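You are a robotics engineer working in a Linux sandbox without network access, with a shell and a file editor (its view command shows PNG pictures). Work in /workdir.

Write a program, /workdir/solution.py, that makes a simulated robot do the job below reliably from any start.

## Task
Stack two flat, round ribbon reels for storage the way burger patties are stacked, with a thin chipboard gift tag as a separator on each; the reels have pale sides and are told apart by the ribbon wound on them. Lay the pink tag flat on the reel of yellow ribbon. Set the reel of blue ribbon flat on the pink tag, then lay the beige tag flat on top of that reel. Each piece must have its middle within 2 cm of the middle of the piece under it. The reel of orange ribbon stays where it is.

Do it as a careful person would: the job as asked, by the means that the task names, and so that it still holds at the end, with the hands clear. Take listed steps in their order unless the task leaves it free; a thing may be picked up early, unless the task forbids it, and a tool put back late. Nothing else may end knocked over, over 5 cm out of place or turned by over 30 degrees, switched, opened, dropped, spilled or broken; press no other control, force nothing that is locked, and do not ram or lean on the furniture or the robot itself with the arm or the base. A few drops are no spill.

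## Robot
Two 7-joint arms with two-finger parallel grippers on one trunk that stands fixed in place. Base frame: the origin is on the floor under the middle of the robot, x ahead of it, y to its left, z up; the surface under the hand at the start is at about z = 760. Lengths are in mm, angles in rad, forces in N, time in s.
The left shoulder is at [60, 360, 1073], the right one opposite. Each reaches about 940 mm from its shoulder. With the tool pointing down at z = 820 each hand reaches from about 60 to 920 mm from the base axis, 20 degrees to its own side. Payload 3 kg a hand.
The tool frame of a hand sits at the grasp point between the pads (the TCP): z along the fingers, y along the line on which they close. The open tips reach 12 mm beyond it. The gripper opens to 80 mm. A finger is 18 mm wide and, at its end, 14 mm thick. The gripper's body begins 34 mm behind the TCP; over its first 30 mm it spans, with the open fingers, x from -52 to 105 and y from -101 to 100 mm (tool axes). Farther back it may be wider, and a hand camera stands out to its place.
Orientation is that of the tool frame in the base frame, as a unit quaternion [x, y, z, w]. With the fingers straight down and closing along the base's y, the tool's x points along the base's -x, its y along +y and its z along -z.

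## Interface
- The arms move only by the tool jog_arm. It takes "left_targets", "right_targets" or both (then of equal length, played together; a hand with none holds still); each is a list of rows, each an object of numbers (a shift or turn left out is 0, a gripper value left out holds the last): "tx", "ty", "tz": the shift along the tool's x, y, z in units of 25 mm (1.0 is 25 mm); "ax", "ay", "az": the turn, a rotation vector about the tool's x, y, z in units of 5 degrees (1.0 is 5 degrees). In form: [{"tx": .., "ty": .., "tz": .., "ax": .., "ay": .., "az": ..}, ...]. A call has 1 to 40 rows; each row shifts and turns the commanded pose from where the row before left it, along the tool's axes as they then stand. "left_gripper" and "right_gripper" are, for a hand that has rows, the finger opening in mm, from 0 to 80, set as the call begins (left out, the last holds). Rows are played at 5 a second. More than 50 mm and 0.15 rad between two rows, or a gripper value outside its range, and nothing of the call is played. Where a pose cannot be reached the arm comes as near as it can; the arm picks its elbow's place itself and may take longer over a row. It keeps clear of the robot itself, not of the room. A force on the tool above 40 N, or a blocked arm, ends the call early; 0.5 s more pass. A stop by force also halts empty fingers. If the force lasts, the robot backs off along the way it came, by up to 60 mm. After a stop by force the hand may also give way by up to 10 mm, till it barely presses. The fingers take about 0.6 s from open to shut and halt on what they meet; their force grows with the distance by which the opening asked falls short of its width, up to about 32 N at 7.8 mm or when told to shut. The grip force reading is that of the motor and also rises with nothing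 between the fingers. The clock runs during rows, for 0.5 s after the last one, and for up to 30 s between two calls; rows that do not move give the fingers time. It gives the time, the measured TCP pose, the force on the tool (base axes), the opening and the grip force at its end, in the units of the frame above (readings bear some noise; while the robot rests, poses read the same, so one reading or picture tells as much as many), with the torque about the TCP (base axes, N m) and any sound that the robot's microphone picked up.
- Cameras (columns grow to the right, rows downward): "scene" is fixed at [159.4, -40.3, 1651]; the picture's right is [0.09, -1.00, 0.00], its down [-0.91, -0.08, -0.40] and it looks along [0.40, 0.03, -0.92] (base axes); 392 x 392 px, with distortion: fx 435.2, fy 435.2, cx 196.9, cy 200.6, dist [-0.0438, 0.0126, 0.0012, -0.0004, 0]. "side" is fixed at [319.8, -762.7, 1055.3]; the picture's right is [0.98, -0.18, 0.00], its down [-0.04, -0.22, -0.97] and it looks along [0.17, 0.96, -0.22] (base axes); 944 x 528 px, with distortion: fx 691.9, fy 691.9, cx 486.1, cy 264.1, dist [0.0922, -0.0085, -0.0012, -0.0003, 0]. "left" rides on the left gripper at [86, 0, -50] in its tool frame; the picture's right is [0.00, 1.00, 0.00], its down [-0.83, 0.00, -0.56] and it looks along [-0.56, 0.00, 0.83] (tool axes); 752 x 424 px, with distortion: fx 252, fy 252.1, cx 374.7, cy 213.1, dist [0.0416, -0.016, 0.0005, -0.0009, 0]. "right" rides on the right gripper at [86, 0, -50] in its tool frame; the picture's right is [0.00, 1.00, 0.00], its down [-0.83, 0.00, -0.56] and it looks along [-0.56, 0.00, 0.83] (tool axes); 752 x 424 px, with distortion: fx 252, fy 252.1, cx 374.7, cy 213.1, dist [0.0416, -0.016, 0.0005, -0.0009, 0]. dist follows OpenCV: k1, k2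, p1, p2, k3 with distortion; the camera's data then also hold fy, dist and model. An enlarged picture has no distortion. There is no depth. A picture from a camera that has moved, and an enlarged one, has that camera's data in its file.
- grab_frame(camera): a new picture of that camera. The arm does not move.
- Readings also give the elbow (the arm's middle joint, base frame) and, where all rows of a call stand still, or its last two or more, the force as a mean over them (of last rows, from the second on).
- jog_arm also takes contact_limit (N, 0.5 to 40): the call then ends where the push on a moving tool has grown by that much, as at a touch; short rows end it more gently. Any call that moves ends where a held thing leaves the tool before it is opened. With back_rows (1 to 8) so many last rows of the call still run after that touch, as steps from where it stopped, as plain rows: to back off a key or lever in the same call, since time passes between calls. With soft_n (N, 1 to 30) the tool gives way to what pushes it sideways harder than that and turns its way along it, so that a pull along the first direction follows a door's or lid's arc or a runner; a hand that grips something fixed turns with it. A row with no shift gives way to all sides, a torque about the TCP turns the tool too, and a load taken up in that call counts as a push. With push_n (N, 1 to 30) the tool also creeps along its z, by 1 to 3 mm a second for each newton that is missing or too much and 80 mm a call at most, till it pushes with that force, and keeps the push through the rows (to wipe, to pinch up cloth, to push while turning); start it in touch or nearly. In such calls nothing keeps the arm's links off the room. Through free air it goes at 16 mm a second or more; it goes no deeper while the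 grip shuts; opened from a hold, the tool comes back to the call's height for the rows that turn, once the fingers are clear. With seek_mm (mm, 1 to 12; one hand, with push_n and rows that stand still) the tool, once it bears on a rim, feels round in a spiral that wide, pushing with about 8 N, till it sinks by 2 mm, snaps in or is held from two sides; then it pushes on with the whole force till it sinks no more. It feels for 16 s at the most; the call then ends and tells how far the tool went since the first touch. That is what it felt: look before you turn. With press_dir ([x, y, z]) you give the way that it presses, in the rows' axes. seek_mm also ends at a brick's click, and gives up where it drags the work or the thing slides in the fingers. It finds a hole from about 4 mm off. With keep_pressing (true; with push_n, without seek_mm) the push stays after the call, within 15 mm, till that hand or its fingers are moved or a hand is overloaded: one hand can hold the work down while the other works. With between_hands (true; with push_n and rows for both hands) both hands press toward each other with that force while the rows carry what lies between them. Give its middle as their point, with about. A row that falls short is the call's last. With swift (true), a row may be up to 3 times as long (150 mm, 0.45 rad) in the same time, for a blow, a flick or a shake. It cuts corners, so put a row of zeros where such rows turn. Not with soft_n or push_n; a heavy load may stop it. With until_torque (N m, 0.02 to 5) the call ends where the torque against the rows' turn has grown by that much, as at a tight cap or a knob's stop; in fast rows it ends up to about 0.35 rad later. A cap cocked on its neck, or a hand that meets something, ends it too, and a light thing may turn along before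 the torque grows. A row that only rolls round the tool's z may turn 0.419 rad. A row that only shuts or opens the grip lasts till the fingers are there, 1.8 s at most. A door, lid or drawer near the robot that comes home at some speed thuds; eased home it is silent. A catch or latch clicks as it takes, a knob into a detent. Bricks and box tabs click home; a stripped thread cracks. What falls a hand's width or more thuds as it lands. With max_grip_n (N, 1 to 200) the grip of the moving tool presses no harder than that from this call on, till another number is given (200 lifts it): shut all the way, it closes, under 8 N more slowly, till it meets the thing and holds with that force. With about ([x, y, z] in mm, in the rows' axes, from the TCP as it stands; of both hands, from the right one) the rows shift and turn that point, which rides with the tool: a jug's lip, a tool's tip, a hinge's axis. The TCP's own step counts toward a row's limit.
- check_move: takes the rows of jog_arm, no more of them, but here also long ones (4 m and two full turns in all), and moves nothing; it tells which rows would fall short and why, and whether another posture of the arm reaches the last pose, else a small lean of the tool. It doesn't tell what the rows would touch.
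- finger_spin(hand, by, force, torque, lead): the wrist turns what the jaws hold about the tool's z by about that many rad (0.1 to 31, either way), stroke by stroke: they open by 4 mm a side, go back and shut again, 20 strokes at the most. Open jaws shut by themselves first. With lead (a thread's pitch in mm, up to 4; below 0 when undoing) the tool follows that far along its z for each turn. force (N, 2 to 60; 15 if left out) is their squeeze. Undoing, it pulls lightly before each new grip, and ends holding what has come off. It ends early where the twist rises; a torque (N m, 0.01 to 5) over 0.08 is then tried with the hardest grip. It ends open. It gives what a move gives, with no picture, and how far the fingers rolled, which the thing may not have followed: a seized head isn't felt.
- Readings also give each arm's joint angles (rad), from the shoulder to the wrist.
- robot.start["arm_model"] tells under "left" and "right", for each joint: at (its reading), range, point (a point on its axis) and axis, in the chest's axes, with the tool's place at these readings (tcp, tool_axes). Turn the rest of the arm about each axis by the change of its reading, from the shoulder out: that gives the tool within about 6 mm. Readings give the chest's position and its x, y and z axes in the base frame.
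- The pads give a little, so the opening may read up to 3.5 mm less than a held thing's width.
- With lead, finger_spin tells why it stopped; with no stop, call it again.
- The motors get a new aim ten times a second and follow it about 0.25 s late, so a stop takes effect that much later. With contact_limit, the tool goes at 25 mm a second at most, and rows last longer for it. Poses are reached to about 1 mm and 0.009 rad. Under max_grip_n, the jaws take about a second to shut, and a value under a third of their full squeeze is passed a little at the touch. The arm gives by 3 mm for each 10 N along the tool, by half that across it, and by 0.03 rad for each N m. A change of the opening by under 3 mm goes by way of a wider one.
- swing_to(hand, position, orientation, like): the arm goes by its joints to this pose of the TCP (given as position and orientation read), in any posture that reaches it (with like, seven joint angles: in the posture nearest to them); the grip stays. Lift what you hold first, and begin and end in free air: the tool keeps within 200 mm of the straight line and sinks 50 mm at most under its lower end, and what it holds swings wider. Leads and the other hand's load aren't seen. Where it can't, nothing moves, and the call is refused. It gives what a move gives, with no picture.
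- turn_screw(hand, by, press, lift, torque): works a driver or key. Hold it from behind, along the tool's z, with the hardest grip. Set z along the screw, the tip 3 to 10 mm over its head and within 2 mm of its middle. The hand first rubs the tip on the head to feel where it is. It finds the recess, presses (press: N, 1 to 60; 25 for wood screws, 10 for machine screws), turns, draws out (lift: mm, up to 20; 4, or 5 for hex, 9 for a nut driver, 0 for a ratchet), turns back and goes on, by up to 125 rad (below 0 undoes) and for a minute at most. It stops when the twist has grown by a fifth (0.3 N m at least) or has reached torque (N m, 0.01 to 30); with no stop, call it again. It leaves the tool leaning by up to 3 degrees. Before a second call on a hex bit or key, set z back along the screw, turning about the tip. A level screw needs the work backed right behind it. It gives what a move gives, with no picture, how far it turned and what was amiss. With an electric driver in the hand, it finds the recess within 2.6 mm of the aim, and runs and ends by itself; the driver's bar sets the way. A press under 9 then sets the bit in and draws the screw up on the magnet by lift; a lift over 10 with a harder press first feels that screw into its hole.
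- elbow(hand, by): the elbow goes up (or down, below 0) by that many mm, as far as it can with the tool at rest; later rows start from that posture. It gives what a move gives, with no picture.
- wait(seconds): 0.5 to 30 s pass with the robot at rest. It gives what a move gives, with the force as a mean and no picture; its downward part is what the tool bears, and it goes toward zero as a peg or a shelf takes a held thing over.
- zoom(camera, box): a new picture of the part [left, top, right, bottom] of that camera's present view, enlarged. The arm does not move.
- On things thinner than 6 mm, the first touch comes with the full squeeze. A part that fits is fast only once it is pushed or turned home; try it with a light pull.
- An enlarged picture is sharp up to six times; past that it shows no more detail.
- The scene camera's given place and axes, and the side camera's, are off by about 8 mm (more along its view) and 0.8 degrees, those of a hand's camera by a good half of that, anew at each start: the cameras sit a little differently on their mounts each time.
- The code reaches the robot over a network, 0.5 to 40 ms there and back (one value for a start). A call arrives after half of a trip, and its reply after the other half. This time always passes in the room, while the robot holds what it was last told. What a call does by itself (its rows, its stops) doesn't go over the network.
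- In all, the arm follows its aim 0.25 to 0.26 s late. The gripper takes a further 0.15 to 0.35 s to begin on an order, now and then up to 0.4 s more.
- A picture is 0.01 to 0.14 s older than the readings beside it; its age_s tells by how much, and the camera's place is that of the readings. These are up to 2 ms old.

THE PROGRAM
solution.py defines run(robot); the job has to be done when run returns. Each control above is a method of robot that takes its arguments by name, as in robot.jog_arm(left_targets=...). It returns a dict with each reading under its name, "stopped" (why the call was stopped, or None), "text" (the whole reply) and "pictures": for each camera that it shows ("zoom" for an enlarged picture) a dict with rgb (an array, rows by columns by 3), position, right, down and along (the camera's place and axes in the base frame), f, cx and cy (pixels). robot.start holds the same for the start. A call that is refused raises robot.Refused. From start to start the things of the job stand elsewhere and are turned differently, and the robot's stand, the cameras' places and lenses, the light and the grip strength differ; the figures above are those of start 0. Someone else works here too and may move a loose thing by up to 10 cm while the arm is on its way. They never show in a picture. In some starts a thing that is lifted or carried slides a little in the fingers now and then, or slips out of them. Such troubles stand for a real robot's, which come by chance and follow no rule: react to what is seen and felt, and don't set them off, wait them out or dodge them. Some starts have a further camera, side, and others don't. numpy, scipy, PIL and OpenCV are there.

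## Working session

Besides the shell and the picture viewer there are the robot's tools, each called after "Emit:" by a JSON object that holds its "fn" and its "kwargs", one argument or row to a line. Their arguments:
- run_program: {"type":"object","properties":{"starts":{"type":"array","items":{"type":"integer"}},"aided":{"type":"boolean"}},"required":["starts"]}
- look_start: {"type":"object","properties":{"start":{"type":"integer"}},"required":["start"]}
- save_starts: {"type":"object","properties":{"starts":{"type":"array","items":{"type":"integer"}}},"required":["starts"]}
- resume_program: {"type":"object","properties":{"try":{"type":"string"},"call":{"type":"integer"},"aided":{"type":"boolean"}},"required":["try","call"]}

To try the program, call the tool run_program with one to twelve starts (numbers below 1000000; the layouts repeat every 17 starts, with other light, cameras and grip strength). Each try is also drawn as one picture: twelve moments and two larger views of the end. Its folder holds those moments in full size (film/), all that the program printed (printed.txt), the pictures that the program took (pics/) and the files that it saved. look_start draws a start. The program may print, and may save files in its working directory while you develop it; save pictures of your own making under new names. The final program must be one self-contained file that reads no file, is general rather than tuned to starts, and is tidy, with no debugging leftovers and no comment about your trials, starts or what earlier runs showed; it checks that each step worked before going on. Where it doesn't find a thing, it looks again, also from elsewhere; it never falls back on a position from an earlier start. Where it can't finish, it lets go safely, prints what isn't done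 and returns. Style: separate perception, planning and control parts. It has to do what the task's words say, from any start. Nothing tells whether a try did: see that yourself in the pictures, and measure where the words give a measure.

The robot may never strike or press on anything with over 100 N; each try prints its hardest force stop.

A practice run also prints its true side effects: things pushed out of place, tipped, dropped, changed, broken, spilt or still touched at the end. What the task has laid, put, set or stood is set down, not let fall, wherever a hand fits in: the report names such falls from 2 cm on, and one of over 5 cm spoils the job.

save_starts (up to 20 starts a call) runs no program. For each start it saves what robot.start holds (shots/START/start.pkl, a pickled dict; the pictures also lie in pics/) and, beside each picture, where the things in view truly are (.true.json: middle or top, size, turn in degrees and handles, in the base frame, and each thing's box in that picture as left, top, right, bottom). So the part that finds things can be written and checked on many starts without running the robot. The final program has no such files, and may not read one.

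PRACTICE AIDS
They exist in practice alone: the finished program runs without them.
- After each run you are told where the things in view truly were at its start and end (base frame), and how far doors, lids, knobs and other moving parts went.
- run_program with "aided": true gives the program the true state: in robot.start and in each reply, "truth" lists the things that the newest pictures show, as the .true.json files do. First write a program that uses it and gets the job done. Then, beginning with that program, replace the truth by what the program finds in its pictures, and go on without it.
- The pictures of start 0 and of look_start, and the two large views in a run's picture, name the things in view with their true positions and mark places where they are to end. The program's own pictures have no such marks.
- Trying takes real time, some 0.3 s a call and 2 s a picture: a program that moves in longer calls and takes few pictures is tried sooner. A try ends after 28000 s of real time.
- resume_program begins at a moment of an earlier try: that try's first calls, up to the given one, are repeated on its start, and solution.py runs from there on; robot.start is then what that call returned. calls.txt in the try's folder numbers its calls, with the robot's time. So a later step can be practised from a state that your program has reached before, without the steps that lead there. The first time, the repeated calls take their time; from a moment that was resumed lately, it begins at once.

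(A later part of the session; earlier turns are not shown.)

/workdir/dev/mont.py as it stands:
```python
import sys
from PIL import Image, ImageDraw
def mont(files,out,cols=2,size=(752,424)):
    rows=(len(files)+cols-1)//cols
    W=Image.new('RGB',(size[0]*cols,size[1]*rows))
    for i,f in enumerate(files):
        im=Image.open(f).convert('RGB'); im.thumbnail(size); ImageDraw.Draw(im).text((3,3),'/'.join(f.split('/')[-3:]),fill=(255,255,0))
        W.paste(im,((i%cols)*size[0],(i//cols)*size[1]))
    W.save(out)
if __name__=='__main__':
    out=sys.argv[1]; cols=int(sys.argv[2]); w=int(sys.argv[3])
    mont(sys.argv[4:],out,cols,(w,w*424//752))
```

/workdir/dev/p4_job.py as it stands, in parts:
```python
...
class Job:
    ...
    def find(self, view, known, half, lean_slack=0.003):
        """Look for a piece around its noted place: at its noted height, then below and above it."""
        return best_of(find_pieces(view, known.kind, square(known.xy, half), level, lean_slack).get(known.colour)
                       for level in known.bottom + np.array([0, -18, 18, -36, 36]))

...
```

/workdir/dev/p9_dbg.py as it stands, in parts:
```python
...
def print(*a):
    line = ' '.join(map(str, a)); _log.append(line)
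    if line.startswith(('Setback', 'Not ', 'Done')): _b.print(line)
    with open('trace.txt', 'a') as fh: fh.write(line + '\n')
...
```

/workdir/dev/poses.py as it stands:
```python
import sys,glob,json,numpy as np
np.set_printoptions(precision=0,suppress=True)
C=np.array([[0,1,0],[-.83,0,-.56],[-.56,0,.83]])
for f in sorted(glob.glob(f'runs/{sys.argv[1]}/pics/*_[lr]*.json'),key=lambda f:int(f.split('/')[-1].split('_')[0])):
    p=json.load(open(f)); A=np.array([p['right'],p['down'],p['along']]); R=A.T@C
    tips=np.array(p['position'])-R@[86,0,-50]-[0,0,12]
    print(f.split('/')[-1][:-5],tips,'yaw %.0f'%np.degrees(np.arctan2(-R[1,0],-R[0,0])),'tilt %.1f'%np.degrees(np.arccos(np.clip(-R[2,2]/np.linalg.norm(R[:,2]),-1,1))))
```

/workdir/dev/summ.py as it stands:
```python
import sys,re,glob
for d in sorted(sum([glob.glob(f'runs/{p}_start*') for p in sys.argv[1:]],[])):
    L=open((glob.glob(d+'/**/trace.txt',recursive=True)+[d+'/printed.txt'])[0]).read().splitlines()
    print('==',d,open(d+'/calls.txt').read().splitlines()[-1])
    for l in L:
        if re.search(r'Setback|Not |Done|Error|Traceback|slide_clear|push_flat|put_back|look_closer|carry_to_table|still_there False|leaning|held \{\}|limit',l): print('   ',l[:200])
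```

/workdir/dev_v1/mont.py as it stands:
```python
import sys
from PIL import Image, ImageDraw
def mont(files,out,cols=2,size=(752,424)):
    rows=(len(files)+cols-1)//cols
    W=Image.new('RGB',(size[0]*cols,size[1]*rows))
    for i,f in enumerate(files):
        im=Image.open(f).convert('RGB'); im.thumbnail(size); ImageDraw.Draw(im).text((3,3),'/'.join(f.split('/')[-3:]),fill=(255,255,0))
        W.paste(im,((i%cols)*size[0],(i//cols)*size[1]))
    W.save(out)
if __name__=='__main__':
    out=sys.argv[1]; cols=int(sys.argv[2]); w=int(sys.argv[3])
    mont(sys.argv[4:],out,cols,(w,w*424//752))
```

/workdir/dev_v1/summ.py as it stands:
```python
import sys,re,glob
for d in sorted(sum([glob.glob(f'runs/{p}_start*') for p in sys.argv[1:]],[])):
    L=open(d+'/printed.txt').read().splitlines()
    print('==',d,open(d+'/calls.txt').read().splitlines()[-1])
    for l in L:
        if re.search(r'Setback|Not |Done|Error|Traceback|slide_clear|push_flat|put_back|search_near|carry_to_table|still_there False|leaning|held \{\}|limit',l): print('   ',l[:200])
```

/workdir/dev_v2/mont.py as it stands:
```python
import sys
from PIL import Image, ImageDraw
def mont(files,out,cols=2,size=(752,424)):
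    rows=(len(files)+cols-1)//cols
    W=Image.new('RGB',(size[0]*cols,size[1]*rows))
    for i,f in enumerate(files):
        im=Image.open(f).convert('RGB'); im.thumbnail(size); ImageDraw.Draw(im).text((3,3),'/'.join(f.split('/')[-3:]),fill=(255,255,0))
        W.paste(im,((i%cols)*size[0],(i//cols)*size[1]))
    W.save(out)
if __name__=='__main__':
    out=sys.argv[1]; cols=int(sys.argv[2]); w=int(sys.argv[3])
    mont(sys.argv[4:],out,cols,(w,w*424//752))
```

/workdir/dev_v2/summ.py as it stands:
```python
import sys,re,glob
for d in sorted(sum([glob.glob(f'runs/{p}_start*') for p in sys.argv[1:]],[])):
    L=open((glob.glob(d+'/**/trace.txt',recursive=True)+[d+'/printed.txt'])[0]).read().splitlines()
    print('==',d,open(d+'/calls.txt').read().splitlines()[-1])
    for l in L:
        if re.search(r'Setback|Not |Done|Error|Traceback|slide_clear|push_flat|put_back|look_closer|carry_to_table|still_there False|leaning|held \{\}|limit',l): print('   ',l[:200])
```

Emit:
{"fn": "run_program", "kwargs": {
  "starts": [100,112,113,114,115,116,117,134,151,168,185,202],
  "aided": true
}}

```text
start 100: the program ran to its end; ended at 487 s after 201 calls; force stops 0; side effects: none; picture: runs/015_start100/film.png
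truly, at the start (base frame, mm): chipboard gift tag middle [548.0, 126.0, 761.0], turned -90.0 degrees; ribbon reel middle [485.0, -179.0, 769.0], turned 14.0 degrees; ribbon reel middle [590.0, -307.0, 769.0], turned -135.0 degrees; chipboard gift tag middle [459.0, 308.0, 761.0], turned -90.0 degrees; pencil tin lid middle [825.0, 365.0, 763.0], turned -86.0 degrees; lemon pencil middle [838.0, 114.0, 769.0], turned -119.0 degrees; yellow pencil middle [845.0, 109.0, 769.0], turned -119.0 degrees; orange pencil middle [852.0, 105.0, 769.0], turned -119.0 degrees; scarlet pencil middle [859.0, 101.0, 769.0], turned -119.0 degrees; cherry pencil middle [867.0, 97.0, 769.0], turned -119.0 degrees; ribbon reel middle [615.0, -420.0, 769.0], turned -90.0 degrees; magenta pencil middle [874.0, 93.0, 769.0], turned -119.0 degrees; crimson pencil middle [881.0, 90.0, 769.0], turned -119.0 degrees; violet pencil middle [888.0, 84.0, 769.0], turned -119.0 degrees; indigo pencil middle [895.0, 81.0, 769.0], turned -119.0 degrees; cobalt pencil middle [904.0, 79.0, 769.0], turned -119.0 degrees
truly, at the end (base frame, mm): chipboard gift tag middle [485.0, -179.0, 780.0], turned -56.0 degrees; ribbon reel middle [485.0, -179.0, 769.0], turned 14.0 degrees; ribbon reel middle [484.0, -179.0, 791.0], turned -119.0 degrees; chipboard gift tag middle [485.0, -180.0, 803.0], turned 2.0 degrees; ribbon reel middle [615.0, -420.0, 769.0], turned -90.0 degrees; brush cap middle [750.0, -407.0, 768.0], turned 10.0 degrees; mixing saucer middle [775.0, -540.0, 768.0], turned -90.0 degrees; sponge middle [760.0, -670.0, 776.0]
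Setback: the pink tag slipped out of the fingers.
Setback: the pink tag slipped out of the fingers.
Setback: the blue reel slipped out of the fingers.
Setback: the beige tag slipped out of the fingers.
Setback: the beige tag is not where it was last seen.
Done: yellow reel, pink tag, blue reel and beige tag are stacked.

start 112: the program ran to its end; ended at 220 s after 100 calls; force stops 0; side effects: none; picture: runs/015_start112/film.png
truly, at the start (base frame, mm): chipboard gift tag middle [511.0, -9.0, 761.0], turned -90.0 degrees; ribbon reel middle [549.0, -178.0, 769.0], turned -90.0 degrees; ribbon reel middle [657.0, -210.0, 769.0], turned 131.0 degrees; chipboard gift tag middle [632.0, 197.0, 761.0], turned -90.0 degrees; ribbon reel middle [665.0, -370.0, 769.0], turned -90.0 degrees; brush cap middle [800.0, -357.0, 768.0], turned 10.0 degrees; mixing saucer middle [825.0, -490.0, 768.0], turned -90.0 degrees; water brush middle [862.0, -128.0, 769.0], turned -89.0 degrees; scrap paper middle [941.0, -292.0, 763.0]
truly, at the end (base frame, mm): chipboard gift tag middle [548.0, -178.0, 780.0], turned -151.0 degrees; ribbon reel middle [549.0, -179.0, 769.0], turned -90.0 degrees; ribbon reel middle [548.0, -179.0, 791.0], turned 161.0 degrees; chipboard gift tag middle [548.0, -179.0, 803.0], turned -10.0 degrees; ribbon reel middle [665.0, -370.0, 769.0], turned -90.0 degrees; sponge middle [810.0, -620.0, 776.0]
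Setback: the pink tag is not where it was last seen.
Done: yellow reel, pink tag, blue reel and beige tag are stacked.

start 113: the program ran to its end; ended at 182 s after 87 calls; force stops 0; side effects: none; picture: runs/015_start113/film.png
truly, at the start (base frame, mm): chipboard gift tag middle [513.0, 245.0, 761.0], turned -90.0 degrees; ribbon reel middle [559.0, -43.0, 769.0], turned -152.0 degrees; ribbon reel middle [608.0, -232.0, 769.0], turned 143.0 degrees; chipboard gift tag middle [517.0, 337.0, 761.0], turned -90.0 degrees; water brush middle [812.0, -177.0, 769.0], turned -89.0 degrees; lemon pencil middle [838.0, 114.0, 769.0], turned -119.0 degrees; yellow pencil middle [845.0, 110.0, 769.0], turned -119.0 degrees; ribbon reel middle [615.0, -420.0, 769.0], turned -90.0 degrees; orange pencil middle [852.0, 105.0, 769.0], turned -119.0 degrees; pencil tin lid middle [825.0, 365.0, 763.0], turned -86.0 degrees; scarlet pencil middle [859.0, 101.0, 769.0], turned -119.0 degrees; cherry pencil middle [867.0, 97.0, 769.0], turned -119.0 degrees; magenta pencil middle [874.0, 93.0, 769.0], turned -119.0 degrees; crimson pencil middle [881.0, 90.0, 769.0], turned -119.0 degrees; violet pencil middle [888.0, 85.0, 769.0], turned -119.0 degrees; indigo pencil middle [895.0, 81.0, 769.0], turned -119.0 degrees
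truly, at the end (base frame, mm): chipboard gift tag middle [557.0, -44.0, 780.0], turned 180.0 degrees; ribbon reel middle [559.0, -43.0, 769.0], turned -153.0 degrees; ribbon reel middle [557.0, -44.0, 791.0], turned 122.0 degrees; chipboard gift tag middle [558.0, -45.0, 803.0], turned -180.0 degrees; ribbon reel middle [615.0, -420.0, 769.0], turned -90.0 degrees; brush cap middle [750.0, -407.0, 768.0], turned 10.0 degrees; mixing saucer middle [775.0, -540.0, 768.0], turned -90.0 degrees; sponge middle [760.0, -670.0, 776.0]
Done: yellow reel, pink tag, blue reel and beige tag are stacked.

start 114: the program ran to its end; ended at 325 s after 150 calls; force stops 0; side effects: none; picture: runs/015_start114/film.png
truly, at the start (base frame, mm): chipboard gift tag middle [698.0, -96.0, 761.0], turned -90.0 degrees; ribbon reel middle [511.0, -7.0, 769.0], turned -3.0 degrees; ribbon reel middle [706.0, -232.0, 769.0], turned -159.0 degrees; chipboard gift tag middle [585.0, 177.0, 761.0], turned -90.0 degrees; ribbon reel middle [665.0, -370.0, 769.0], turned -90.0 degrees; brush cap middle [800.0, -357.0, 768.0], turned 10.0 degrees; water brush middle [862.0, -127.0, 769.0], turned -89.0 degrees; mixing saucer middle [825.0, -490.0, 768.0], turned -90.0 degrees; scrap paper middle [941.0, -292.0, 763.0]; lemon pencil middle [888.0, 164.0, 769.0], turned -119.0 degrees; yellow pencil middle [895.0, 160.0, 769.0], turned -119.0 degrees; orange pencil middle [902.0, 155.0, 769.0], turned -119.0 degrees; scarlet pencil middle [909.0, 151.0, 769.0], turned -119.0 degrees; cherry pencil middle [917.0, 147.0, 769.0], turned -119.0 degrees; magenta pencil middle [924.0, 143.0, 769.0], turned -119.0 degrees
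truly, at the end (base frame, mm): chipboard gift tag middle [510.0, -5.0, 780.0], turned -103.0 degrees; ribbon reel middle [511.0, -7.0, 769.0], turned -3.0 degrees; ribbon reel middle [510.0, -5.0, 791.0], turned -159.0 degrees; chipboard gift tag middle [511.0, -6.0, 803.0], turned -19.0 degrees; ribbon reel middle [665.0, -370.0, 769.0], turned -90.0 degrees; sponge middle [810.0, -620.0, 776.0]
Setback: the beige tag slipped out of the fingers.
Setback: the beige tag slipped out of the fingers.
Done: yellow reel, pink tag, blue reel and beige tag are stacked.

start 115: the program ran to its end; ended at 325 s after 144 calls; force stops 0; side effects: none; picture: runs/015_start115/film.png
truly, at the start (base frame, mm): chipboard gift tag middle [658.0, -2.0, 761.0], turned -90.0 degrees; ribbon reel middle [630.0, -190.0, 769.0], turned -76.0 degrees; ribbon reel middle [572.0, -322.0, 769.0], turned -77.0 degrees; chipboard gift tag middle [616.0, 166.0, 761.0], turned -90.0 degrees; ribbon reel middle [665.0, -420.0, 769.0], turned -90.0 degrees; pencil tin lid middle [875.0, 365.0, 763.0], turned -86.0 degrees; brush cap middle [800.0, -407.0, 768.0], turned 10.0 degrees; lemon pencil middle [888.0, 114.0, 769.0], turned -119.0 degrees; yellow pencil middle [895.0, 109.0, 769.0], turned -119.0 degrees; orange pencil middle [902.0, 105.0, 769.0], turned -119.0 degrees; scarlet pencil middle [909.0, 101.0, 769.0], turned -119.0 degrees; cherry pencil middle [917.0, 97.0, 769.0], turned -119.0 degrees; magenta pencil middle [924.0, 93.0, 769.0], turned -119.0 degrees; mixing saucer middle [825.0, -540.0, 768.0], turned -90.0 degrees; crimson pencil middle [931.0, 90.0, 769.0], turned -119.0 degrees; violet pencil middle [938.0, 84.0, 769.0], turned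 -119.0 degrees
truly, at the end (base frame, mm): chipboard gift tag middle [630.0, -189.0, 780.0], turned -45.0 degrees; ribbon reel middle [630.0, -190.0, 769.0], turned -76.0 degrees; ribbon reel middle [631.0, -190.0, 791.0], turned -126.0 degrees; chipboard gift tag middle [629.0, -190.0, 803.0], turned -130.0 degrees; ribbon reel middle [665.0, -420.0, 769.0], turned -90.0 degrees
Setback: the pink tag slipped out of the fingers.
Setback: the beige tag slipped out of the fingers.
Setback: the beige tag slipped out of the fingers.
Done: yellow reel, pink tag, blue reel and beige tag are stacked.

start 116: the program ran to its end; ended at 181 s after 82 calls; force stops 0; side effects: none; picture: runs/015_start116/film.png
truly, at the start (base frame, mm): chipboard gift tag middle [575.0, 133.0, 761.0], turned -90.0 degrees; ribbon reel middle [465.0, -156.0, 769.0], turned -162.0 degrees; ribbon reel middle [491.0, -271.0, 769.0], turned 87.0 degrees; chipboard gift tag middle [548.0, 439.0, 761.0], turned -90.0 degrees; ribbon reel middle [615.0, -370.0, 769.0], turned -90.0 degrees; brush cap middle [750.0, -357.0, 768.0], turned 10.0 degrees; water brush middle [812.0, -128.0, 769.0], turned -89.0 degrees; scrap paper middle [891.0, -292.0, 763.0]; lemon pencil middle [838.0, 164.0, 769.0], turned -119.0 degrees; mixing saucer middle [775.0, -490.0, 768.0], turned -90.0 degrees; yellow pencil middle [845.0, 159.0, 769.0], turned -119.0 degrees
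truly, at the end (base frame, mm): chipboard gift tag middle [467.0, -157.0, 780.0], turned -20.0 degrees; ribbon reel middle [465.0, -156.0, 769.0], turned -162.0 degrees; ribbon reel middle [467.0, -158.0, 791.0], turned 48.0 degrees; chipboard gift tag middle [469.0, -159.0, 803.0], turned -10.0 degrees; ribbon reel middle [615.0, -370.0, 769.0], turned -90.0 degrees; sponge middle [760.0, -620.0, 776.0]; mixing saucer middle [775.0, -490.0, 768.0], turned -90.0 degrees; brush cap middle [750.0, -357.0, 768.0], turned 10.0 degrees
Done: yellow reel, pink tag, blue reel and beige tag are stacked.

start 117: the program ran to its end; ended at 216 s after 107 calls; force stops 1, the hardest at 40 N; side effects: none; picture: runs/015_start117/film.png
truly, at the start (base frame, mm): chipboard gift tag middle [548.0, 126.0, 761.0], turned -90.0 degrees; ribbon reel middle [485.0, -179.0, 769.0], turned 14.0 degrees; ribbon reel middle [590.0, -307.0, 769.0], turned -135.0 degrees; chipboard gift tag middle [459.0, 308.0, 761.0], turned -90.0 degrees; water brush middle [812.0, -178.0, 769.0], turned -89.0 degrees; ribbon reel middle [615.0, -420.0, 769.0], turned -90.0 degrees; brush cap middle [750.0, -407.0, 768.0], turned 10.0 degrees; pencil tin lid middle [825.0, 365.0, 763.0], turned -86.0 degrees; lemon pencil middle [838.0, 114.0, 769.0], turned -119.0 degrees; scrap paper middle [891.0, -342.0, 763.0]; yellow pencil middle [845.0, 109.0, 769.0], turned -119.0 degrees; orange pencil middle [852.0, 105.0, 769.0], turned -119.0 degrees; scarlet pencil middle [859.0, 101.0, 769.0], turned -119.0 degrees; cherry pencil middle [867.0, 97.0, 769.0], turned -119.0 degrees; birthday card middle [950.0, -165.0, 763.0]; craft mat middle [938.0, -113.0, 761.0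], turned -90.0 degrees
truly, at the end (base frame, mm): chipboard gift tag middle [486.0, -180.0, 780.0], turned -10.0 degrees; ribbon reel middle [485.0, -179.0, 769.0], turned 14.0 degrees; ribbon reel middle [486.0, -179.0, 791.0], turned -135.0 degrees; chipboard gift tag middle [486.0, -179.0, 803.0], turned 169.0 degrees; ribbon reel middle [615.0, -420.0, 769.0], turned -90.0 degrees; brush cap middle [750.0, -407.0, 768.0], turned 10.0 degrees; mixing saucer middle [775.0, -540.0, 768.0], turned -90.0 degrees; sponge middle [760.0, -670.0, 776.0]
Done: yellow reel, pink tag, blue reel and beige tag are stacked.

start 134: the program ran to its end; ended at 227 s after 104 calls; force stops 0; side effects: none; picture: runs/015_start134/film.png
truly, at the start (base frame, mm): chipboard gift tag middle [548.0, 126.0, 761.0], turned -90.0 degrees; ribbon reel middle [485.0, -179.0, 769.0], turned 14.0 degrees; ribbon reel middle [590.0, -307.0, 769.0], turned -135.0 degrees; chipboard gift tag middle [459.0, 308.0, 761.0], turned -90.0 degrees; ribbon reel middle [615.0, -420.0, 769.0], turned -90.0 degrees; brush cap middle [750.0, -407.0, 768.0], turned 10.0 degrees; water brush middle [812.0, -177.0, 769.0], turned -89.0 degrees; lemon pencil middle [838.0, 114.0, 769.0], turned -119.0 degrees; yellow pencil middle [845.0, 110.0, 769.0], turned -119.0 degrees; pencil tin lid middle [825.0, 365.0, 763.0], turned -86.0 degrees; mixing saucer middle [775.0, -540.0, 768.0], turned -90.0 degrees; scrap paper middle [891.0, -342.0, 763.0]; orange pencil middle [852.0, 105.0, 769.0], turned -119.0 degrees; scarlet pencil middle [859.0, 101.0, 769.0], turned -119.0 degrees; cherry pencil middle [867.0, 97.0, 769.0], turned -119.0 degrees; magenta pencil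 middle [874.0, 93.0, 769.0], turned -119.0 degrees
truly, at the end (base frame, mm): chipboard gift tag middle [487.0, -177.0, 780.0], turned -50.0 degrees; ribbon reel middle [485.0, -179.0, 769.0], turned 14.0 degrees; ribbon reel middle [489.0, -176.0, 791.0], turned -135.0 degrees; chipboard gift tag middle [492.0, -177.0, 803.0], turned 0.0 degrees; ribbon reel middle [615.0, -420.0, 769.0], turned -90.0 degrees; brush cap middle [750.0, -407.0, 768.0], turned 10.0 degrees; mixing saucer middle [775.0, -540.0, 768.0], turned -90.0 degrees; sponge middle [760.0, -670.0, 776.0]
Done: yellow reel, pink tag, blue reel and beige tag are stacked.

start 151: the program ran to its end; ended at 203 s after 99 calls; force stops 0; side effects: none; picture: runs/015_start151/film.png
truly, at the start (base frame, mm): chipboard gift tag middle [548.0, 126.0, 761.0], turned -90.0 degrees; ribbon reel middle [485.0, -179.0, 769.0], turned 14.0 degrees; ribbon reel middle [590.0, -307.0, 769.0], turned -135.0 degrees; chipboard gift tag middle [459.0, 308.0, 761.0], turned -90.0 degrees; ribbon reel middle [615.0, -420.0, 769.0], turned -90.0 degrees; brush cap middle [750.0, -407.0, 768.0], turned 10.0 degrees; water brush middle [812.0, -178.0, 769.0], turned -89.0 degrees; scrap paper middle [891.0, -342.0, 763.0]; lemon pencil middle [838.0, 114.0, 769.0], turned -119.0 degrees; mixing saucer middle [775.0, -540.0, 768.0], turned -90.0 degrees; yellow pencil middle [845.0, 109.0, 769.0], turned -119.0 degrees; pencil tin lid middle [825.0, 365.0, 763.0], turned -86.0 degrees; orange pencil middle [852.0, 105.0, 769.0], turned -119.0 degrees; scarlet pencil middle [859.0, 101.0, 769.0], turned -119.0 degrees; cherry pencil middle [867.0, 97.0, 769.0], turned -119.0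 degrees; birthday card middle [950.0, -165.0, 763.0]
truly, at the end (base frame, mm): chipboard gift tag middle [486.0, -179.0, 780.0], turned -10.0 degrees; ribbon reel middle [485.0, -179.0, 769.0], turned 14.0 degrees; ribbon reel middle [487.0, -178.0, 791.0], turned -135.0 degrees; chipboard gift tag middle [485.0, -180.0, 803.0], turned 1.0 degrees; ribbon reel middle [615.0, -420.0, 769.0], turned -90.0 degrees; mixing saucer middle [775.0, -540.0, 768.0], turned -90.0 degrees; brush cap middle [750.0, -407.0, 768.0], turned 10.0 degrees; sponge middle [760.0, -670.0, 776.0]; blank white card middle [790.0, 665.0, 760.0]
Done: yellow reel, pink tag, blue reel and beige tag are stacked.

start 168: the program ran to its end; ended at 209 s after 101 calls; force stops 0; side effects: none; picture: runs/015_start168/film.png
truly, at the start (base frame, mm): chipboard gift tag middle [548.0, 126.0, 761.0], turned -90.0 degrees; ribbon reel middle [485.0, -179.0, 769.0], turned 14.0 degrees; ribbon reel middle [590.0, -307.0, 769.0], turned -135.0 degrees; chipboard gift tag middle [459.0, 308.0, 761.0], turned -90.0 degrees; water brush middle [812.0, -178.0, 769.0], turned -89.0 degrees; ribbon reel middle [615.0, -420.0, 769.0], turned -90.0 degrees; brush cap middle [750.0, -407.0, 768.0], turned 10.0 degrees; scrap paper middle [891.0, -342.0, 763.0]; lemon pencil middle [838.0, 114.0, 769.0], turned -119.0 degrees; yellow pencil middle [845.0, 109.0, 769.0], turned -119.0 degrees; orange pencil middle [852.0, 105.0, 769.0], turned -119.0 degrees; scarlet pencil middle [859.0, 101.0, 769.0], turned -119.0 degrees; pencil tin lid middle [825.0, 365.0, 763.0], turned -86.0 degrees; birthday card middle [950.0, -165.0, 763.0]; craft mat middle [938.0, -113.0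, 761.0], turned -90.0 degrees; cherry pencil middle [867.0, 97.0, 769.0], turned -119.0 degrees
truly, at the end (base frame, mm): chipboard gift tag middle [487.0, -180.0, 780.0], turned -10.0 degrees; ribbon reel middle [485.0, -179.0, 769.0], turned 14.0 degrees; ribbon reel middle [487.0, -180.0, 791.0], turned -135.0 degrees; chipboard gift tag middle [486.0, -179.0, 803.0], turned 1.0 degrees; ribbon reel middle [615.0, -420.0, 769.0], turned -90.0 degrees; brush cap middle [750.0, -407.0, 768.0], turned 10.0 degrees; mixing saucer middle [775.0, -540.0, 768.0], turned -90.0 degrees; sponge middle [760.0, -670.0, 776.0]
Done: yellow reel, pink tag, blue reel and beige tag are stacked.

start 185: the program ran to its end; ended at 264 s after 126 calls; force stops 0; side effects: none; picture: runs/015_start185/film.png
truly, at the start (base frame, mm): chipboard gift tag middle [548.0, 126.0, 761.0], turned -90.0 degrees; ribbon reel middle [485.0, -179.0, 769.0], turned 14.0 degrees; ribbon reel middle [590.0, -307.0, 769.0], turned -135.0 degrees; chipboard gift tag middle [459.0, 308.0, 761.0], turned -90.0 degrees; pencil tin lid middle [825.0, 365.0, 763.0], turned -86.0 degrees; ribbon reel middle [615.0, -420.0, 769.0], turned -90.0 degrees; water brush middle [812.0, -178.0, 769.0], turned -89.0 degrees; brush cap middle [750.0, -407.0, 768.0], turned 10.0 degrees; lemon pencil middle [838.0, 114.0, 769.0], turned -119.0 degrees; yellow pencil middle [845.0, 109.0, 769.0], turned -119.0 degrees; orange pencil middle [852.0, 105.0, 769.0], turned -119.0 degrees; scarlet pencil middle [859.0, 101.0, 769.0], turned -119.0 degrees; cherry pencil middle [867.0, 97.0, 769.0], turned -119.0 degrees; magenta pencil middle [874.0, 93.0, 769.0], turned -119.0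 degrees; scrap paper middle [891.0, -342.0, 763.0]; crimson pencil middle [881.0, 90.0, 769.0], turned -119.0 degrees
truly, at the end (base frame, mm): chipboard gift tag middle [487.0, -181.0, 780.0], turned -9.0 degrees; ribbon reel middle [485.0, -179.0, 769.0], turned 14.0 degrees; ribbon reel middle [487.0, -181.0, 791.0], turned -139.0 degrees; chipboard gift tag middle [489.0, -181.0, 803.0], turned 0.0 degrees; ribbon reel middle [615.0, -420.0, 769.0], turned -90.0 degrees; brush cap middle [750.0, -407.0, 768.0], turned 10.0 degrees; mixing saucer middle [775.0, -540.0, 768.0], turned -90.0 degrees; sponge middle [760.0, -670.0, 776.0]; blank white card middle [790.0, 665.0, 760.0]
Setback: the blue reel slipped out of the fingers.
Done: yellow reel, pink tag, blue reel and beige tag are stacked.

start 202: the program ran to its end; ended at 298 s after 135 calls; force stops 0; side effects: none; picture: runs/015_start202/film.png
truly, at the start (base frame, mm): chipboard gift tag middle [548.0, 126.0, 761.0], turned -90.0 degrees; ribbon reel middle [485.0, -179.0, 769.0], turned 14.0 degrees; ribbon reel middle [590.0, -307.0, 769.0], turned -135.0 degrees; chipboard gift tag middle [459.0, 308.0, 761.0], turned -90.0 degrees; ribbon reel middle [615.0, -420.0, 769.0], turned -90.0 degrees; lemon pencil middle [838.0, 114.0, 769.0], turned -119.0 degrees; yellow pencil middle [845.0, 110.0, 769.0], turned -119.0 degrees; pencil tin lid middle [825.0, 365.0, 763.0], turned -86.0 degrees; orange pencil middle [852.0, 105.0, 769.0], turned -119.0 degrees; scarlet pencil middle [859.0, 101.0, 769.0], turned -119.0 degrees; cherry pencil middle [867.0, 97.0, 769.0], turned -119.0 degrees; magenta pencil middle [874.0, 93.0, 769.0], turned -119.0 degrees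; water brush middle [812.0, -177.0, 769.0], turned -89.0 degrees; crimson pencil middle [881.0, 90.0, 769.0], turned -119.0 degrees; violet pencil middle [888.0, 85.0, 769.0], turned -119.0 degrees; indigo pencil middle [895.0, 81.0, 769.0], turned -119.0 degrees
truly, at the end (base frame, mm): chipboard gift tag middle [484.0, -178.0, 780.0], turned -50.0 degrees; ribbon reel middle [485.0, -179.0, 769.0], turned 14.0 degrees; ribbon reel middle [483.0, -177.0, 791.0], turned -136.0 degrees; chipboard gift tag middle [483.0, -178.0, 803.0], turned 170.0 degrees; ribbon reel middle [615.0, -420.0, 769.0], turned -90.0 degrees; brush cap middle [750.0, -407.0, 768.0], turned 10.0 degrees; mixing saucer middle [775.0, -540.0, 768.0], turned -90.0 degrees; sponge middle [760.0, -670.0, 776.0]
Setback: the pink tag slipped out of the fingers.
Setback: the pink tag slipped out of the fingers.
Done: yellow reel, pink tag, blue reel and beige tag are stacked.
```

```bash
cd /workdir; python3 dev/summ.py 015 | cut -c1-150; grep -B6 -A6 -i "40 N\|force on" runs/015_start117/trace.txt | sed -E 's/ +/ /g' | cut -c1-260; echo; grep -B12 "not where" runs/015_start112/trace.txt runs/015_start100/trace.txt -h | sed -E 's/ +/ /g' | cut -c1-200
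```

```text
== runs/015_start100 201 486.6 s swing_to
       still_there False <pink [547.6 125.7 761. ] y268 t0.1 q0.27>
    Setback: the pink tag slipped out of the fingers.
    >> look_closer (pink)
    Setback: the pink tag slipped out of the fingers.
    >> look_closer (pink)
    Setback: the blue reel slipped out of the fingers.
    >> look_closer (blue)
    >> look_closer (pink)
    Setback: the beige tag slipped out of the fingers.
    >> look_closer (beige)
    >> look_closer (blue)
       leaning None
       leaning None
    Setback: the beige tag is not where it was last seen.
    >> look_closer (beige)
    Done: yellow reel, pink tag, blue reel and beige tag are stacked.
== runs/015_start112 100 219.8 s swing_to
       still_there False <pink [511.8 -11.4 765.1] y270 t0.5 q0.40>
    Setback: the pink tag is not where it was last seen.
    Done: yellow reel, pink tag, blue reel and beige tag are stacked.
== runs/015_start113 87 182.2 s jog_arm
       still_there False <beige [515.9 337.1 762.5] y269 t0.3 q0.39>
    Done: yellow reel, pink tag, blue reel and beige tag are stacked.
== runs/015_start114 150 324.6 s swing_to
       still_there False <pink [697.9 -96.3 761.7] y266 t0.2 q0.38>
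    Setback: the beige tag slipped out of the fingers.
    >> look_closer (beige)
    >> look_closer (blue)
    >> slide_clear (left,<beige [563.7  81.5 761.9] y342 t0.2 q1.00>)
    Setback: the beige tag slipped out of the fingers.
    >> look_closer (beige)
    >> look_closer (blue)
    Done: yellow reel, pink tag, blue reel and beige tag are stacked.
== runs/015_start115 144 325.1 s jog_arm
    Setback: the pink tag slipped out of the fingers.
    >> look_closer (pink)
    Setback: the beige tag slipped out of the fingers.
    >> look_closer (beige)
    >> look_closer (blue)
    Setback: the beige tag slipped out of the fingers.
    >> look_closer (beige)
    >> look_closer (blue)
    Done: yellow reel, pink tag, blue reel and beige tag are stacked.
== runs/015_start116 82 181.0 s swing_to
    Done: yellow reel, pink tag, blue reel and beige tag are stacked.
== runs/015_start117 107 216.0 s jog_arm
    >> slide_clear (left,<beige [457.7 309.  762.5] y270 t0.3 q0.97>)
    >> slide_clear (left,<beige [463.2 296.3 762.3] y270 t0.4 q0.99>)
    >> slide_clear (left,<beige [472.2 288.2 761.7] y270 t0.7 q1.00>)
          t183.7 l n28 [479.9 288.5 760. ] y-90 w65.5 f0.0 c stopped in row 21 (left hand): the force on the tool passed its limit at 40 N (the readin
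    Done: yellow reel, pink tag, blue reel and beige tag are stacked.
== runs/015_start134 104 227.2 s swing_to
    >> slide_clear (left,<beige [457.  308.1 761.9] y270 t0.4 q0.97>)
    >> slide_clear (left,<beige [468.8 299.5 761.7] y270 t0.4 q1.00>)
       held {}
    Done: yellow reel, pink tag, blue reel and beige tag are stacked.
== runs/015_start151 99 202.8 s swing_to
    >> slide_clear (left,<beige [458.2 309.1 763.1] y270 t0.2 q0.97>)
    >> slide_clear (left,<beige [468.8 298.4 762.2] y270 t0.5 q1.00>)
    Done: yellow reel, pink tag, blue reel and beige tag are stacked.
== runs/015_start168 101 208.9 s swing_to
    >> slide_clear (left,<beige [457.9 308.6 762.8] y270 t0.4 q0.97>)
    >> slide_clear (left,<beige [468.1 293.8 763.9] y271 t1.5 q0.99>)
    Done: yellow reel, pink tag, blue reel and beige tag are stacked.
== runs/015_start185 126 264.1 s swing_to
    Setback: the blue reel slipped out of the fingers.
    >> look_closer (blue)
    >> look_closer (pink)
    >> slide_clear (left,<beige [457.8 309.1 762.8] y270 t0.6 q0.97>)
    >> slide_clear (left,<beige [467.8 298.8 762.4] y270 t0.2 q1.00>)
    Done: yellow reel, pink tag, blue reel and beige tag are stacked.
== runs/015_start202 135 298.4 s jog_arm
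    Setback: the pink tag slipped out of the fingers.
    >> look_closer (pink)
    Setback: the pink tag slipped out of the fingers.
    >> look_closer (pink)
    Done: yellow reel, pink tag, blue reel and beige tag are stacked.
 t173.8 l n4 [486.1 288.8 780.3] y-90 w8.9 f0.0 
 t174.9 l n3 [485.4 289. 822.6] y-90 w8.9 f0.1 
 t176.1 l n3 [484.6 287.4 823.6] y-90 w65.5 f0.1 
 inspect (left,beige,-1.58) -> <beige [480. 288. 762.3] y270 t0.6 q1.00>
 t178.8 l n3 [480.1 288.7 785.6] y-90 w65.5 f0.1 
 still_there True <beige [480.1 287.8 762.2] y270 t0.5 q0.99>
 t183.7 l n28 [479.9 288.5 760. ] y-90 w65.5 f0.0 c stopped in row 21 (left hand): the force on the tool passed its limit at 40 N (the readings are from after the stop); the commanded pose is now the measured one 
 t185.6 l n1 [479.9 288.5 759.9] y-90 w55.2 f12.8 m TRUE [(480, 287, 761, -91, 0)]
 t186.3 l n1 [479.8 288.5 759.9] y-90 w55.2 f12.7 
 t188.5 l n8 [480. 288.5 808.9] y-90 w55.2 f13.0 TRUE [(480, 287, 810, -91, 0)]
 t193.4 l n22 [464.2 -89.1 808.9] y-190 w55.2 f12.2 TRUE [(464, -89, 810, 169, 1)]
 target 781.8592682776945 {<blue [ 485.6 -178.1 802.1] y-0 t0.3 q0.86>}
 peek (left,<blue [ 485.6 -178.5 801.9] y-0 t0.2 q1.00>,801.90) -> (<blue [ 485.6 -178.1 802.1] y-0 t0.3 q0.86>,view)

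 inspect (right,pink,0.47) -> <pink [517.8 -9.9 760.9] y270 t0.5 q1.00>
 t30.4 r n14 [518. -10.1 823. ] y-36 w66.3 f0.0 
 inspect (right,pink,-0.63) -> <pink [513.1 -14.7 761. ] y270 t0.5 q1.00>
 calibrate (right,<pink [515.9 -3.4 761.1] y270 t0.6 q0.88>) -> None
 camera_error [ 4.9 4.2 -1.2]
 t37.8 r n27 [511.5 -7.6 823.8] y90 w66.3 f0.1 
 inspect (right,pink,1.57) -> <pink [511.6 -8.2 762.1] y270 t0.6 q0.92>
 t40.3 r n3 [511.5 -8.9 785.6] y90 w66.3 f0.0 TRUE [(545, -83, 761, -101, 0)]
 still_there False <pink [511.8 -11.4 765.1] y270 t0.5 q0.40>
 t41.8 r n3 [512.4 -9.1 822.9] y90 w66.3 f0.1 
 t42.9 r n3 [512. -8. 823.8] y90 w66.3 f0.1 
 t50.2 r n3 [535.5 -8.5 864.6] y90 w66.3 f0.1 
Setback: the pink tag is not where it was last seen.
--
 held {<beige [518.6 -93.8 811.8] y2 t0.5 q0.82>}
>> set_down (left,[ 483. -179.3],802.20,0.00)
 t401.7 l n5 [ 482.9 -179.6 808.7] y1 w55.3 f12.4 TRUE [(484, -180, 809, 2, 1)]
 t403.9 l n10 [ 483.1 -179.8 802.3] y1 w55.3 f12.0 c touch TRUE [(485, -180, 803, 2, 0)]
 t404.6 l n1 [ 483.2 -179.7 803.1] y1 w55.3 f11.8 TRUE [(485, -180, 804, 2, 0)]
 t405.7 l n1 [ 483.2 -179.7 803.1] y1 w66.3 f0.1 m TRUE [(485, -179, 780, -56, 0), (485, -180, 803, 2, 0), (484, -179, 791, -119, 0)]
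 t407.4 l n6 [ 483.2 -180. 827.5] y1 w66.3 f0.0 
>> check_layer (left,beige)
 t408.6 l n3 [ 483.2 -178.3 866.6] y1 w66.3 f0.1 
 t415.2 l n3 [ 458.6 -184.1 906.7] y1 w66.3 f0.1 
 leaning None
 leaning None
Setback: the beige tag is not where it was last seen.
```

```bash
cd /workdir && grep -h "camera_error\|peek\|held\|layers\|>> \|inspect" runs/015_start134/trace.txt | sed -E 's/ +/ /g' | cut -c1-200; echo; grep -c " c touch" runs/015*/trace.txt; grep -h "camera_error" runs/015*/trace.txt | tr -s ' ' | tr '\n' ' '
```

```text
>> carry_onto (right,pink,yellow)
 inspect (right,pink,1.58) -> <pink [548.8 125.4 763.6] y270 t0.6 q1.00>
 inspect (right,pink,0.48) -> <pink [547.2 123.9 763.9] y270 t0.5 q1.00>
 inspect (right,pink,-0.62) -> <pink [545.3 125.1 763.8] y270 t0.8 q1.00>
 camera_error [-0.8 1.8 1.6]
 inspect (right,pink,1.57) -> <pink [547. 126.1 761.9] y270 t0.9 q1.00>
 peek (right,<yellow [ 483. -181.7 779.6] y0 t0.0 q1.00>,779.90) -> (<yellow [ 483.6 -179.5 779.8] y-0 t0.2 q0.93>,view)
 held {<pink [ 523.7 -103.7 789.3] y310 t0.5 q0.87>}
>> set_down (right,[ 484.7 -178.6],779.90,0.00)
>> check_layer (right,pink)
 inspect (right,pink,2.27) -> <pink [ 486.2 -177.4 781.8] y310 t0.8 q0.97>
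 layers (<yellow [ 484.2 -178.4 779.9] y0 t0.0 q0.91>)
>> carry_onto (right,blue,pink)
 inspect (right,blue,0.24) -> <blue [ 589.3 -306.9 779.2] y0 t0.1 q1.00>
 inspect (right,blue,1.34) -> <blue [ 589.1 -306.7 779.1] y-0 t0.6 q1.00>
 inspect (right,blue,2.44) -> <blue [ 588.5 -306.6 778.9] y-0 t1.3 q1.00>
 camera_error [-0.3 2. 0.8]
 inspect (right,blue,0.24) -> <blue [ 588.9 -306.9 780.1] y0 t0.2 q1.00>
 peek (right,<pink [ 486.2 -177.4 781.8] y310 t0.8 q0.97>,782.10) -> (<pink [ 486.1 -176.2 782.1] y310 t0.1 q0.82>,view)
 held {<blue [ 541.7 -249.1 819.5] y0 t0.5 q0.89>}
>> set_down (right,[ 486. -177.5],782.10,2.70)
>> check_layer (right,blue)
 inspect (right,blue,0.24) -> <blue [ 488.2 -175.7 802. ] y0 t0.4 q1.00>
 layers (<pink [ 486.2 -177.7 782.1] y310 t0.0 q0.93>,<yellow [ 484.2 -178.7 779.9] y0 t0.0 q0.82>)
>> carry_onto (left,beige,blue)
 inspect (left,beige,-1.57) -> <beige [457.5 312.7 758.1] y270 t0.4 q0.97>
 inspect (left,beige,-0.47) -> <beige [453.4 310.1 757. ] y270 t4.6 q0.96>
 inspect (left,beige,0.63) -> <beige [452.8 305.9 759.9] y269 t3.1 q0.83>
 camera_error [-4.4 -0.6 -3.8]
 inspect (left,beige,-1.59) -> <beige [457. 308.1 761.9] y270 t0.4 q0.97>
>> slide_clear (left,<beige [457. 308.1 761.9] y270 t0.4 q0.97>)
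 inspect (left,beige,-1.57) -> <beige [468.8 299.5 761.7] y270 t0.4 q1.00>
>> slide_clear (left,<beige [468.8 299.5 761.7] y270 t0.4 q1.00>)
 inspect (left,beige,-1.57) -> <beige [483.8 299.7 761.5] y270 t0.4 q1.00>
 peek (left,<blue [ 488.2 -175.7 802. ] y0 t0.4 q1.00>,802.10) -> (<blue [ 489.7 -176.6 801.1] y0 t0.1 q0.94>,view)
 held {}
>> set_down (left,[ 489.7 -176.6],802.10,0.00)
>> check_layer (left,beige)
 inspect (left,beige,-0.00) -> <beige [ 491.4 -177.1 803.7] y-0 t0.5 q0.85>
 layers (<blue [ 486.4 -176.1 802.1] y0 t0.0 q0.75>,<pink [ 486.4 -177.1 782.1] y310 t0.0 q0.89>,<yellow [ 484.4 -179.1 779.9] y0 t0.0 q0.67>)

runs/015_start100/trace.txt:8
runs/015_start112/trace.txt:5
runs/015_start113/trace.txt:5
runs/015_start114/trace.txt:8
runs/015_start115/trace.txt:8
runs/015_start116/trace.txt:5
runs/015_start117/trace.txt:7
runs/015_start134/trace.txt:7
runs/015_start151/trace.txt:7
runs/015_start168/trace.txt:7
runs/015_start185/trace.txt:7
runs/015_start202/trace.txt:7
 camera_error [ 8.1 -6.4 -1.1]  camera_error [-3.9 -1.9 -0.9]  camera_error [-3.5 -1.8 -1.8]  camera_error [ 4.9 4.2 -1.2]  camera_error [ 5.5 4.5 -2.1]  camera_error [-2.4 -5.1 2.3]  camera_error [ 0. 1.1 -0.7]  camera_error [ 3.6 4.4 -8.7]  camera_error [ 0.6 -0.3 -1.1]  camera_error [ 0.7 -0.1 -1.6]  camera_error [-7. 0.1 -1.3]  camera_error [-5.7 4.3 8.2]  camera_error [-5.5 4.5 7.1]  camera_error [ 1.2 -2.2 2.8]  camera_error [-4.9 0.5 2.3]  camera_error [-0.2 -1.7 -3.4]  camera_error [-5.8 0.9 2.8]  camera_error [-0.8 1.8 1.6]  camera_error [-0.3 2. 0.8]  camera_error [-4.4 -0.6 -3.8]  camera_error [ 8.3 1.4 -8. ]  camera_error [-0.1 3.8 -6.2]  camera_error [ 0.3 3. -3.7]  camera_error [ 1.2 -1.2 -5.8]  camera_error [ 2.5 -0.7 -8. ]  camera_error [ 3.7 4.1 -0. ]  camera_error [ 2.2 0.1 -4.3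]  camera_error [ 2.1 2.2 -0.4]  camera_error [ 2.5 2.4 -1.1] 
```

```bash
cd /workdir && python3 dev/poses.py 015_start112 | head -14; python3 dev/poses.py 015_start100 | tail -12; python3 dev/poses.py 015_start134 | tail -16
```

```text
000_left [494. 171. 991.] yaw -0 tilt 0.1
000_right [ 558. -286.  949.] yaw -0 tilt 0.1
002_left [472. 251. 990.] yaw -0 tilt 0.2
004_right [ 470. -248.  989.] yaw -0 tilt 0.2
010_right [519. -11. 824.] yaw 90 tilt 0.0
012_right [517.  -3. 823.] yaw 27 tilt 0.4
015_right [519.  -9. 824.] yaw -36 tilt 0.2
018_right [512.  -7. 824.] yaw 90 tilt 0.1
020_right [512.  -8. 786.] yaw 90 tilt 0.1
024_right [512.  -7. 824.] yaw 90 tilt 0.3
027_right [536.  -8. 865.] yaw 90 tilt 0.3
030_right [ 470. -249.  990.] yaw -0 tilt 0.4
032_left [471. 249. 989.] yaw -0 tilt 0.1
037_right [548. -81. 823.] yaw 79 tilt 0.2
193_right [ 470. -249.  991.] yaw -0 tilt 0.5
198_right [ 481. -179.  865.] yaw 68 tilt 0.2
200_right [ 453. -253.  864.] yaw 68 tilt 0.5
204_left [458. 296. 826.] yaw -89 tilt 0.1
206_left [458. 299. 786.] yaw -89 tilt 0.1
213_left [519. -94. 810.] yaw 1 tilt 0.4
220_left [ 483. -178.  867.] yaw 1 tilt 0.4
223_left [ 458. -184.  907.] yaw 1 tilt 0.4
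226_left [469. 252. 988.] yaw -0 tilt 0.5
228_right [ 468. -250.  991.] yaw 0 tilt 0.3
233_right [ 482. -180.  867.] yaw 68 tilt 0.1
235_right [ 453. -253.  866.] yaw 68 tilt 0.4
048_right [ 588. -306.  843.] yaw 140 tilt 0.4
051_right [ 588. -307.  843.] yaw 14 tilt 0.2
053_right [ 587. -307.  787.] yaw 14 tilt 0.3
061_right [ 541. -250.  802.] yaw 14 tilt 0.2
070_right [ 486. -176.  863.] yaw 14 tilt 0.4
072_right [ 409. -195.  862.] yaw 14 tilt 0.1
076_left [452. 309. 820.] yaw -90 tilt 0.4
079_left [457. 313. 823.] yaw -27 tilt 0.3
081_left [453. 311. 822.] yaw 36 tilt 0.3
084_left [456. 309. 825.] yaw -91 tilt 0.3
094_left [474. 297. 824.] yaw -90 tilt 0.6
105_left [487. 299. 824.] yaw -90 tilt 0.6
107_left [481. 300. 786.] yaw -90 tilt 0.2
114_left [522. -90. 812.] yaw -0 tilt 0.6
123_left [ 489. -175.  867.] yaw -0 tilt 0.2
126_left [ 412. -175.  865.] yaw -0 tilt 0.2
```

```bash
cd /workdir && python3 dev/mont.py m1.png 3 640 runs/015_start112/pics/{020,024,027}_right.png runs/015_start100/pics/{220,223}_left.png runs/015_start100/pics/233_right.png runs/015_start134/pics/{084,114,123}_left.png
```

```text
(no output)
```

View /workdir/m1.png

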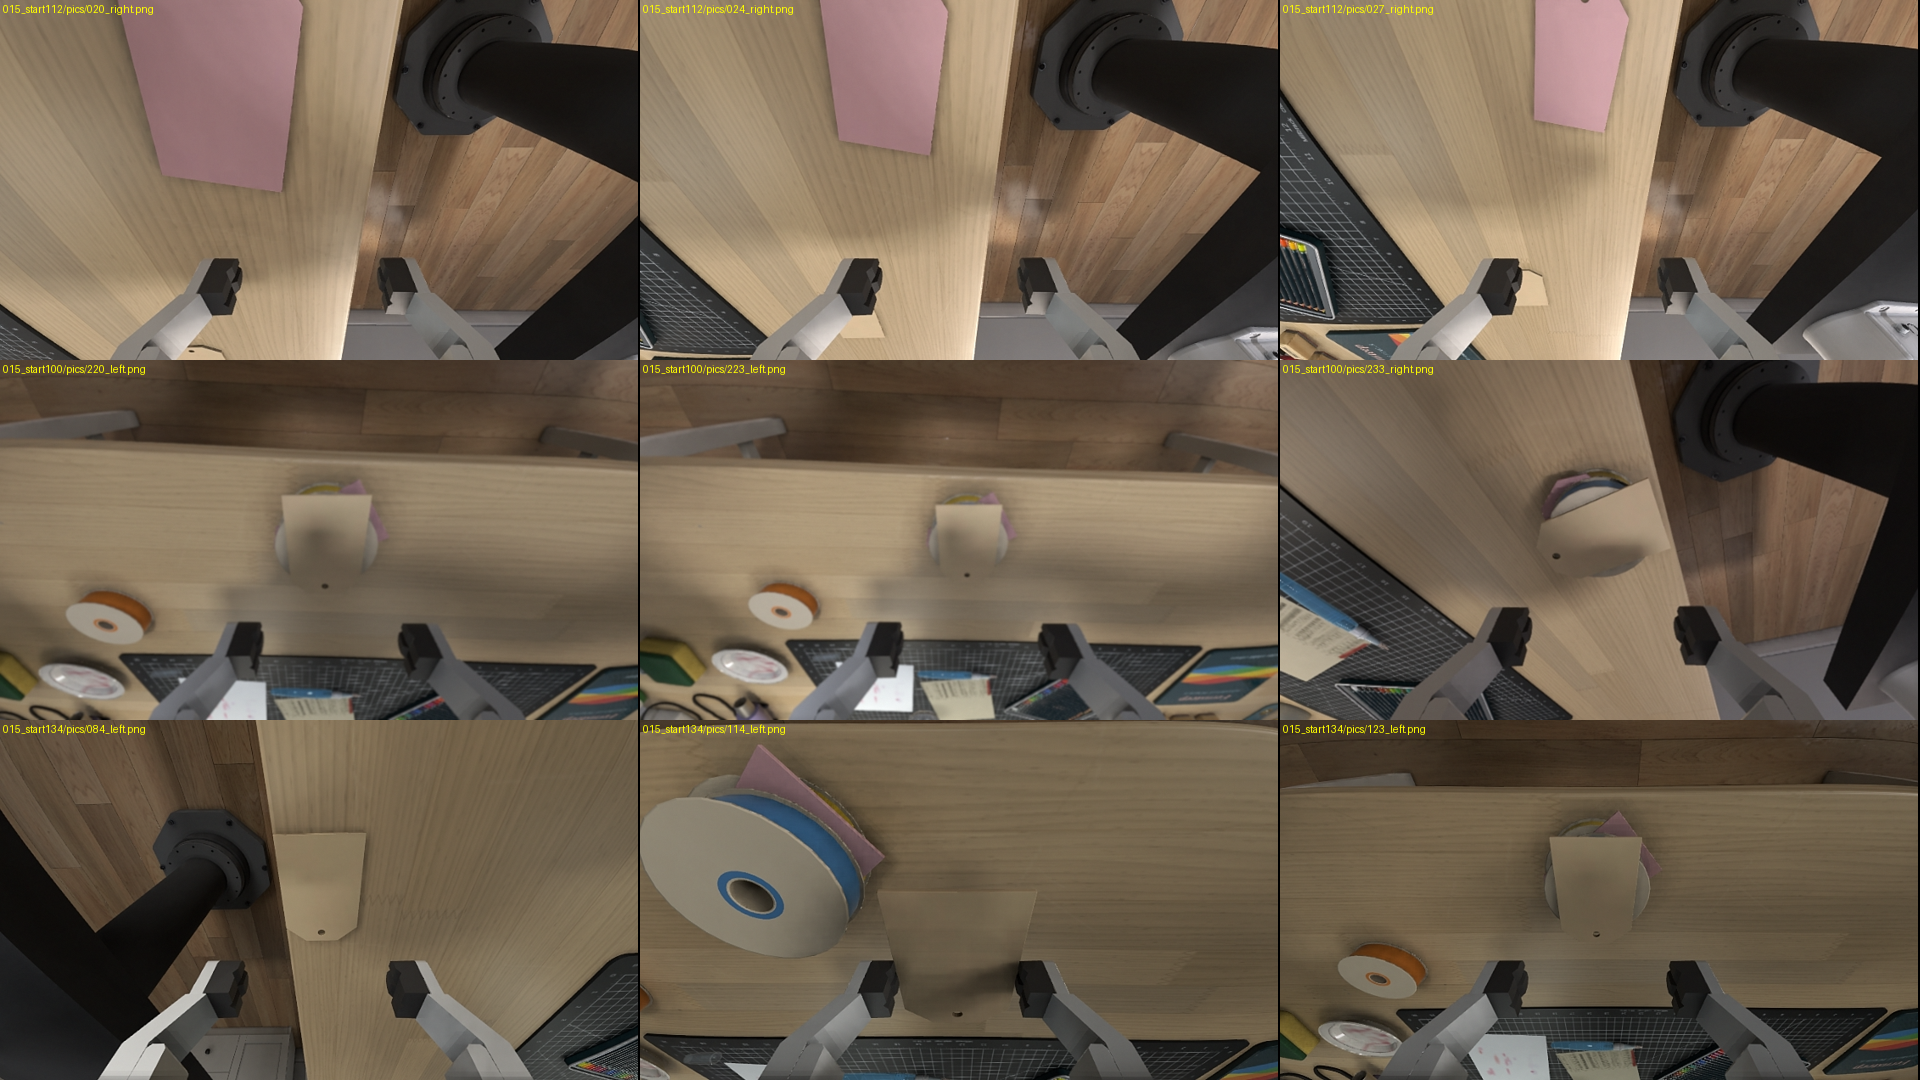

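```bash
cd /workdir && grep -n "178.8\|183.7" runs/015_start117/calls.txt; cat > solution.py <<'EOF'
import numpy as np
def run(robot):
    r = robot.start
    for step in (1.3, 0.7, 2.0, 3.0, 5.0):
        out = []
        for i in range(8):
            z = r["left_position"][2] - 12
            n = int(np.ceil((z - 752) / step))
            if n > 40:
                r = robot.jog_arm(left_targets=[dict(tz=(z - 770) / 25 / 4)] * 4); n = int(18 / step)
            r = robot.jog_arm(left_targets=[dict(tz=step / 25)] * n, contact_limit=2.5)
            s = r["stopped"] or ""
            out.append((s[s.find("limit at"):][:14] if "passed" in s else "t", r["left_contact_force"][2]))
            r = robot.jog_arm(left_targets=[dict(tz=-(9 + 0.37 * i) / 25 / 2)] * 2)
        print(step, out)
    print(s)
EOF
```

```text
90:90 178.8 s jog_arm
91:91 178.8 s grab_frame
92:92 183.7 s jog_arm
```

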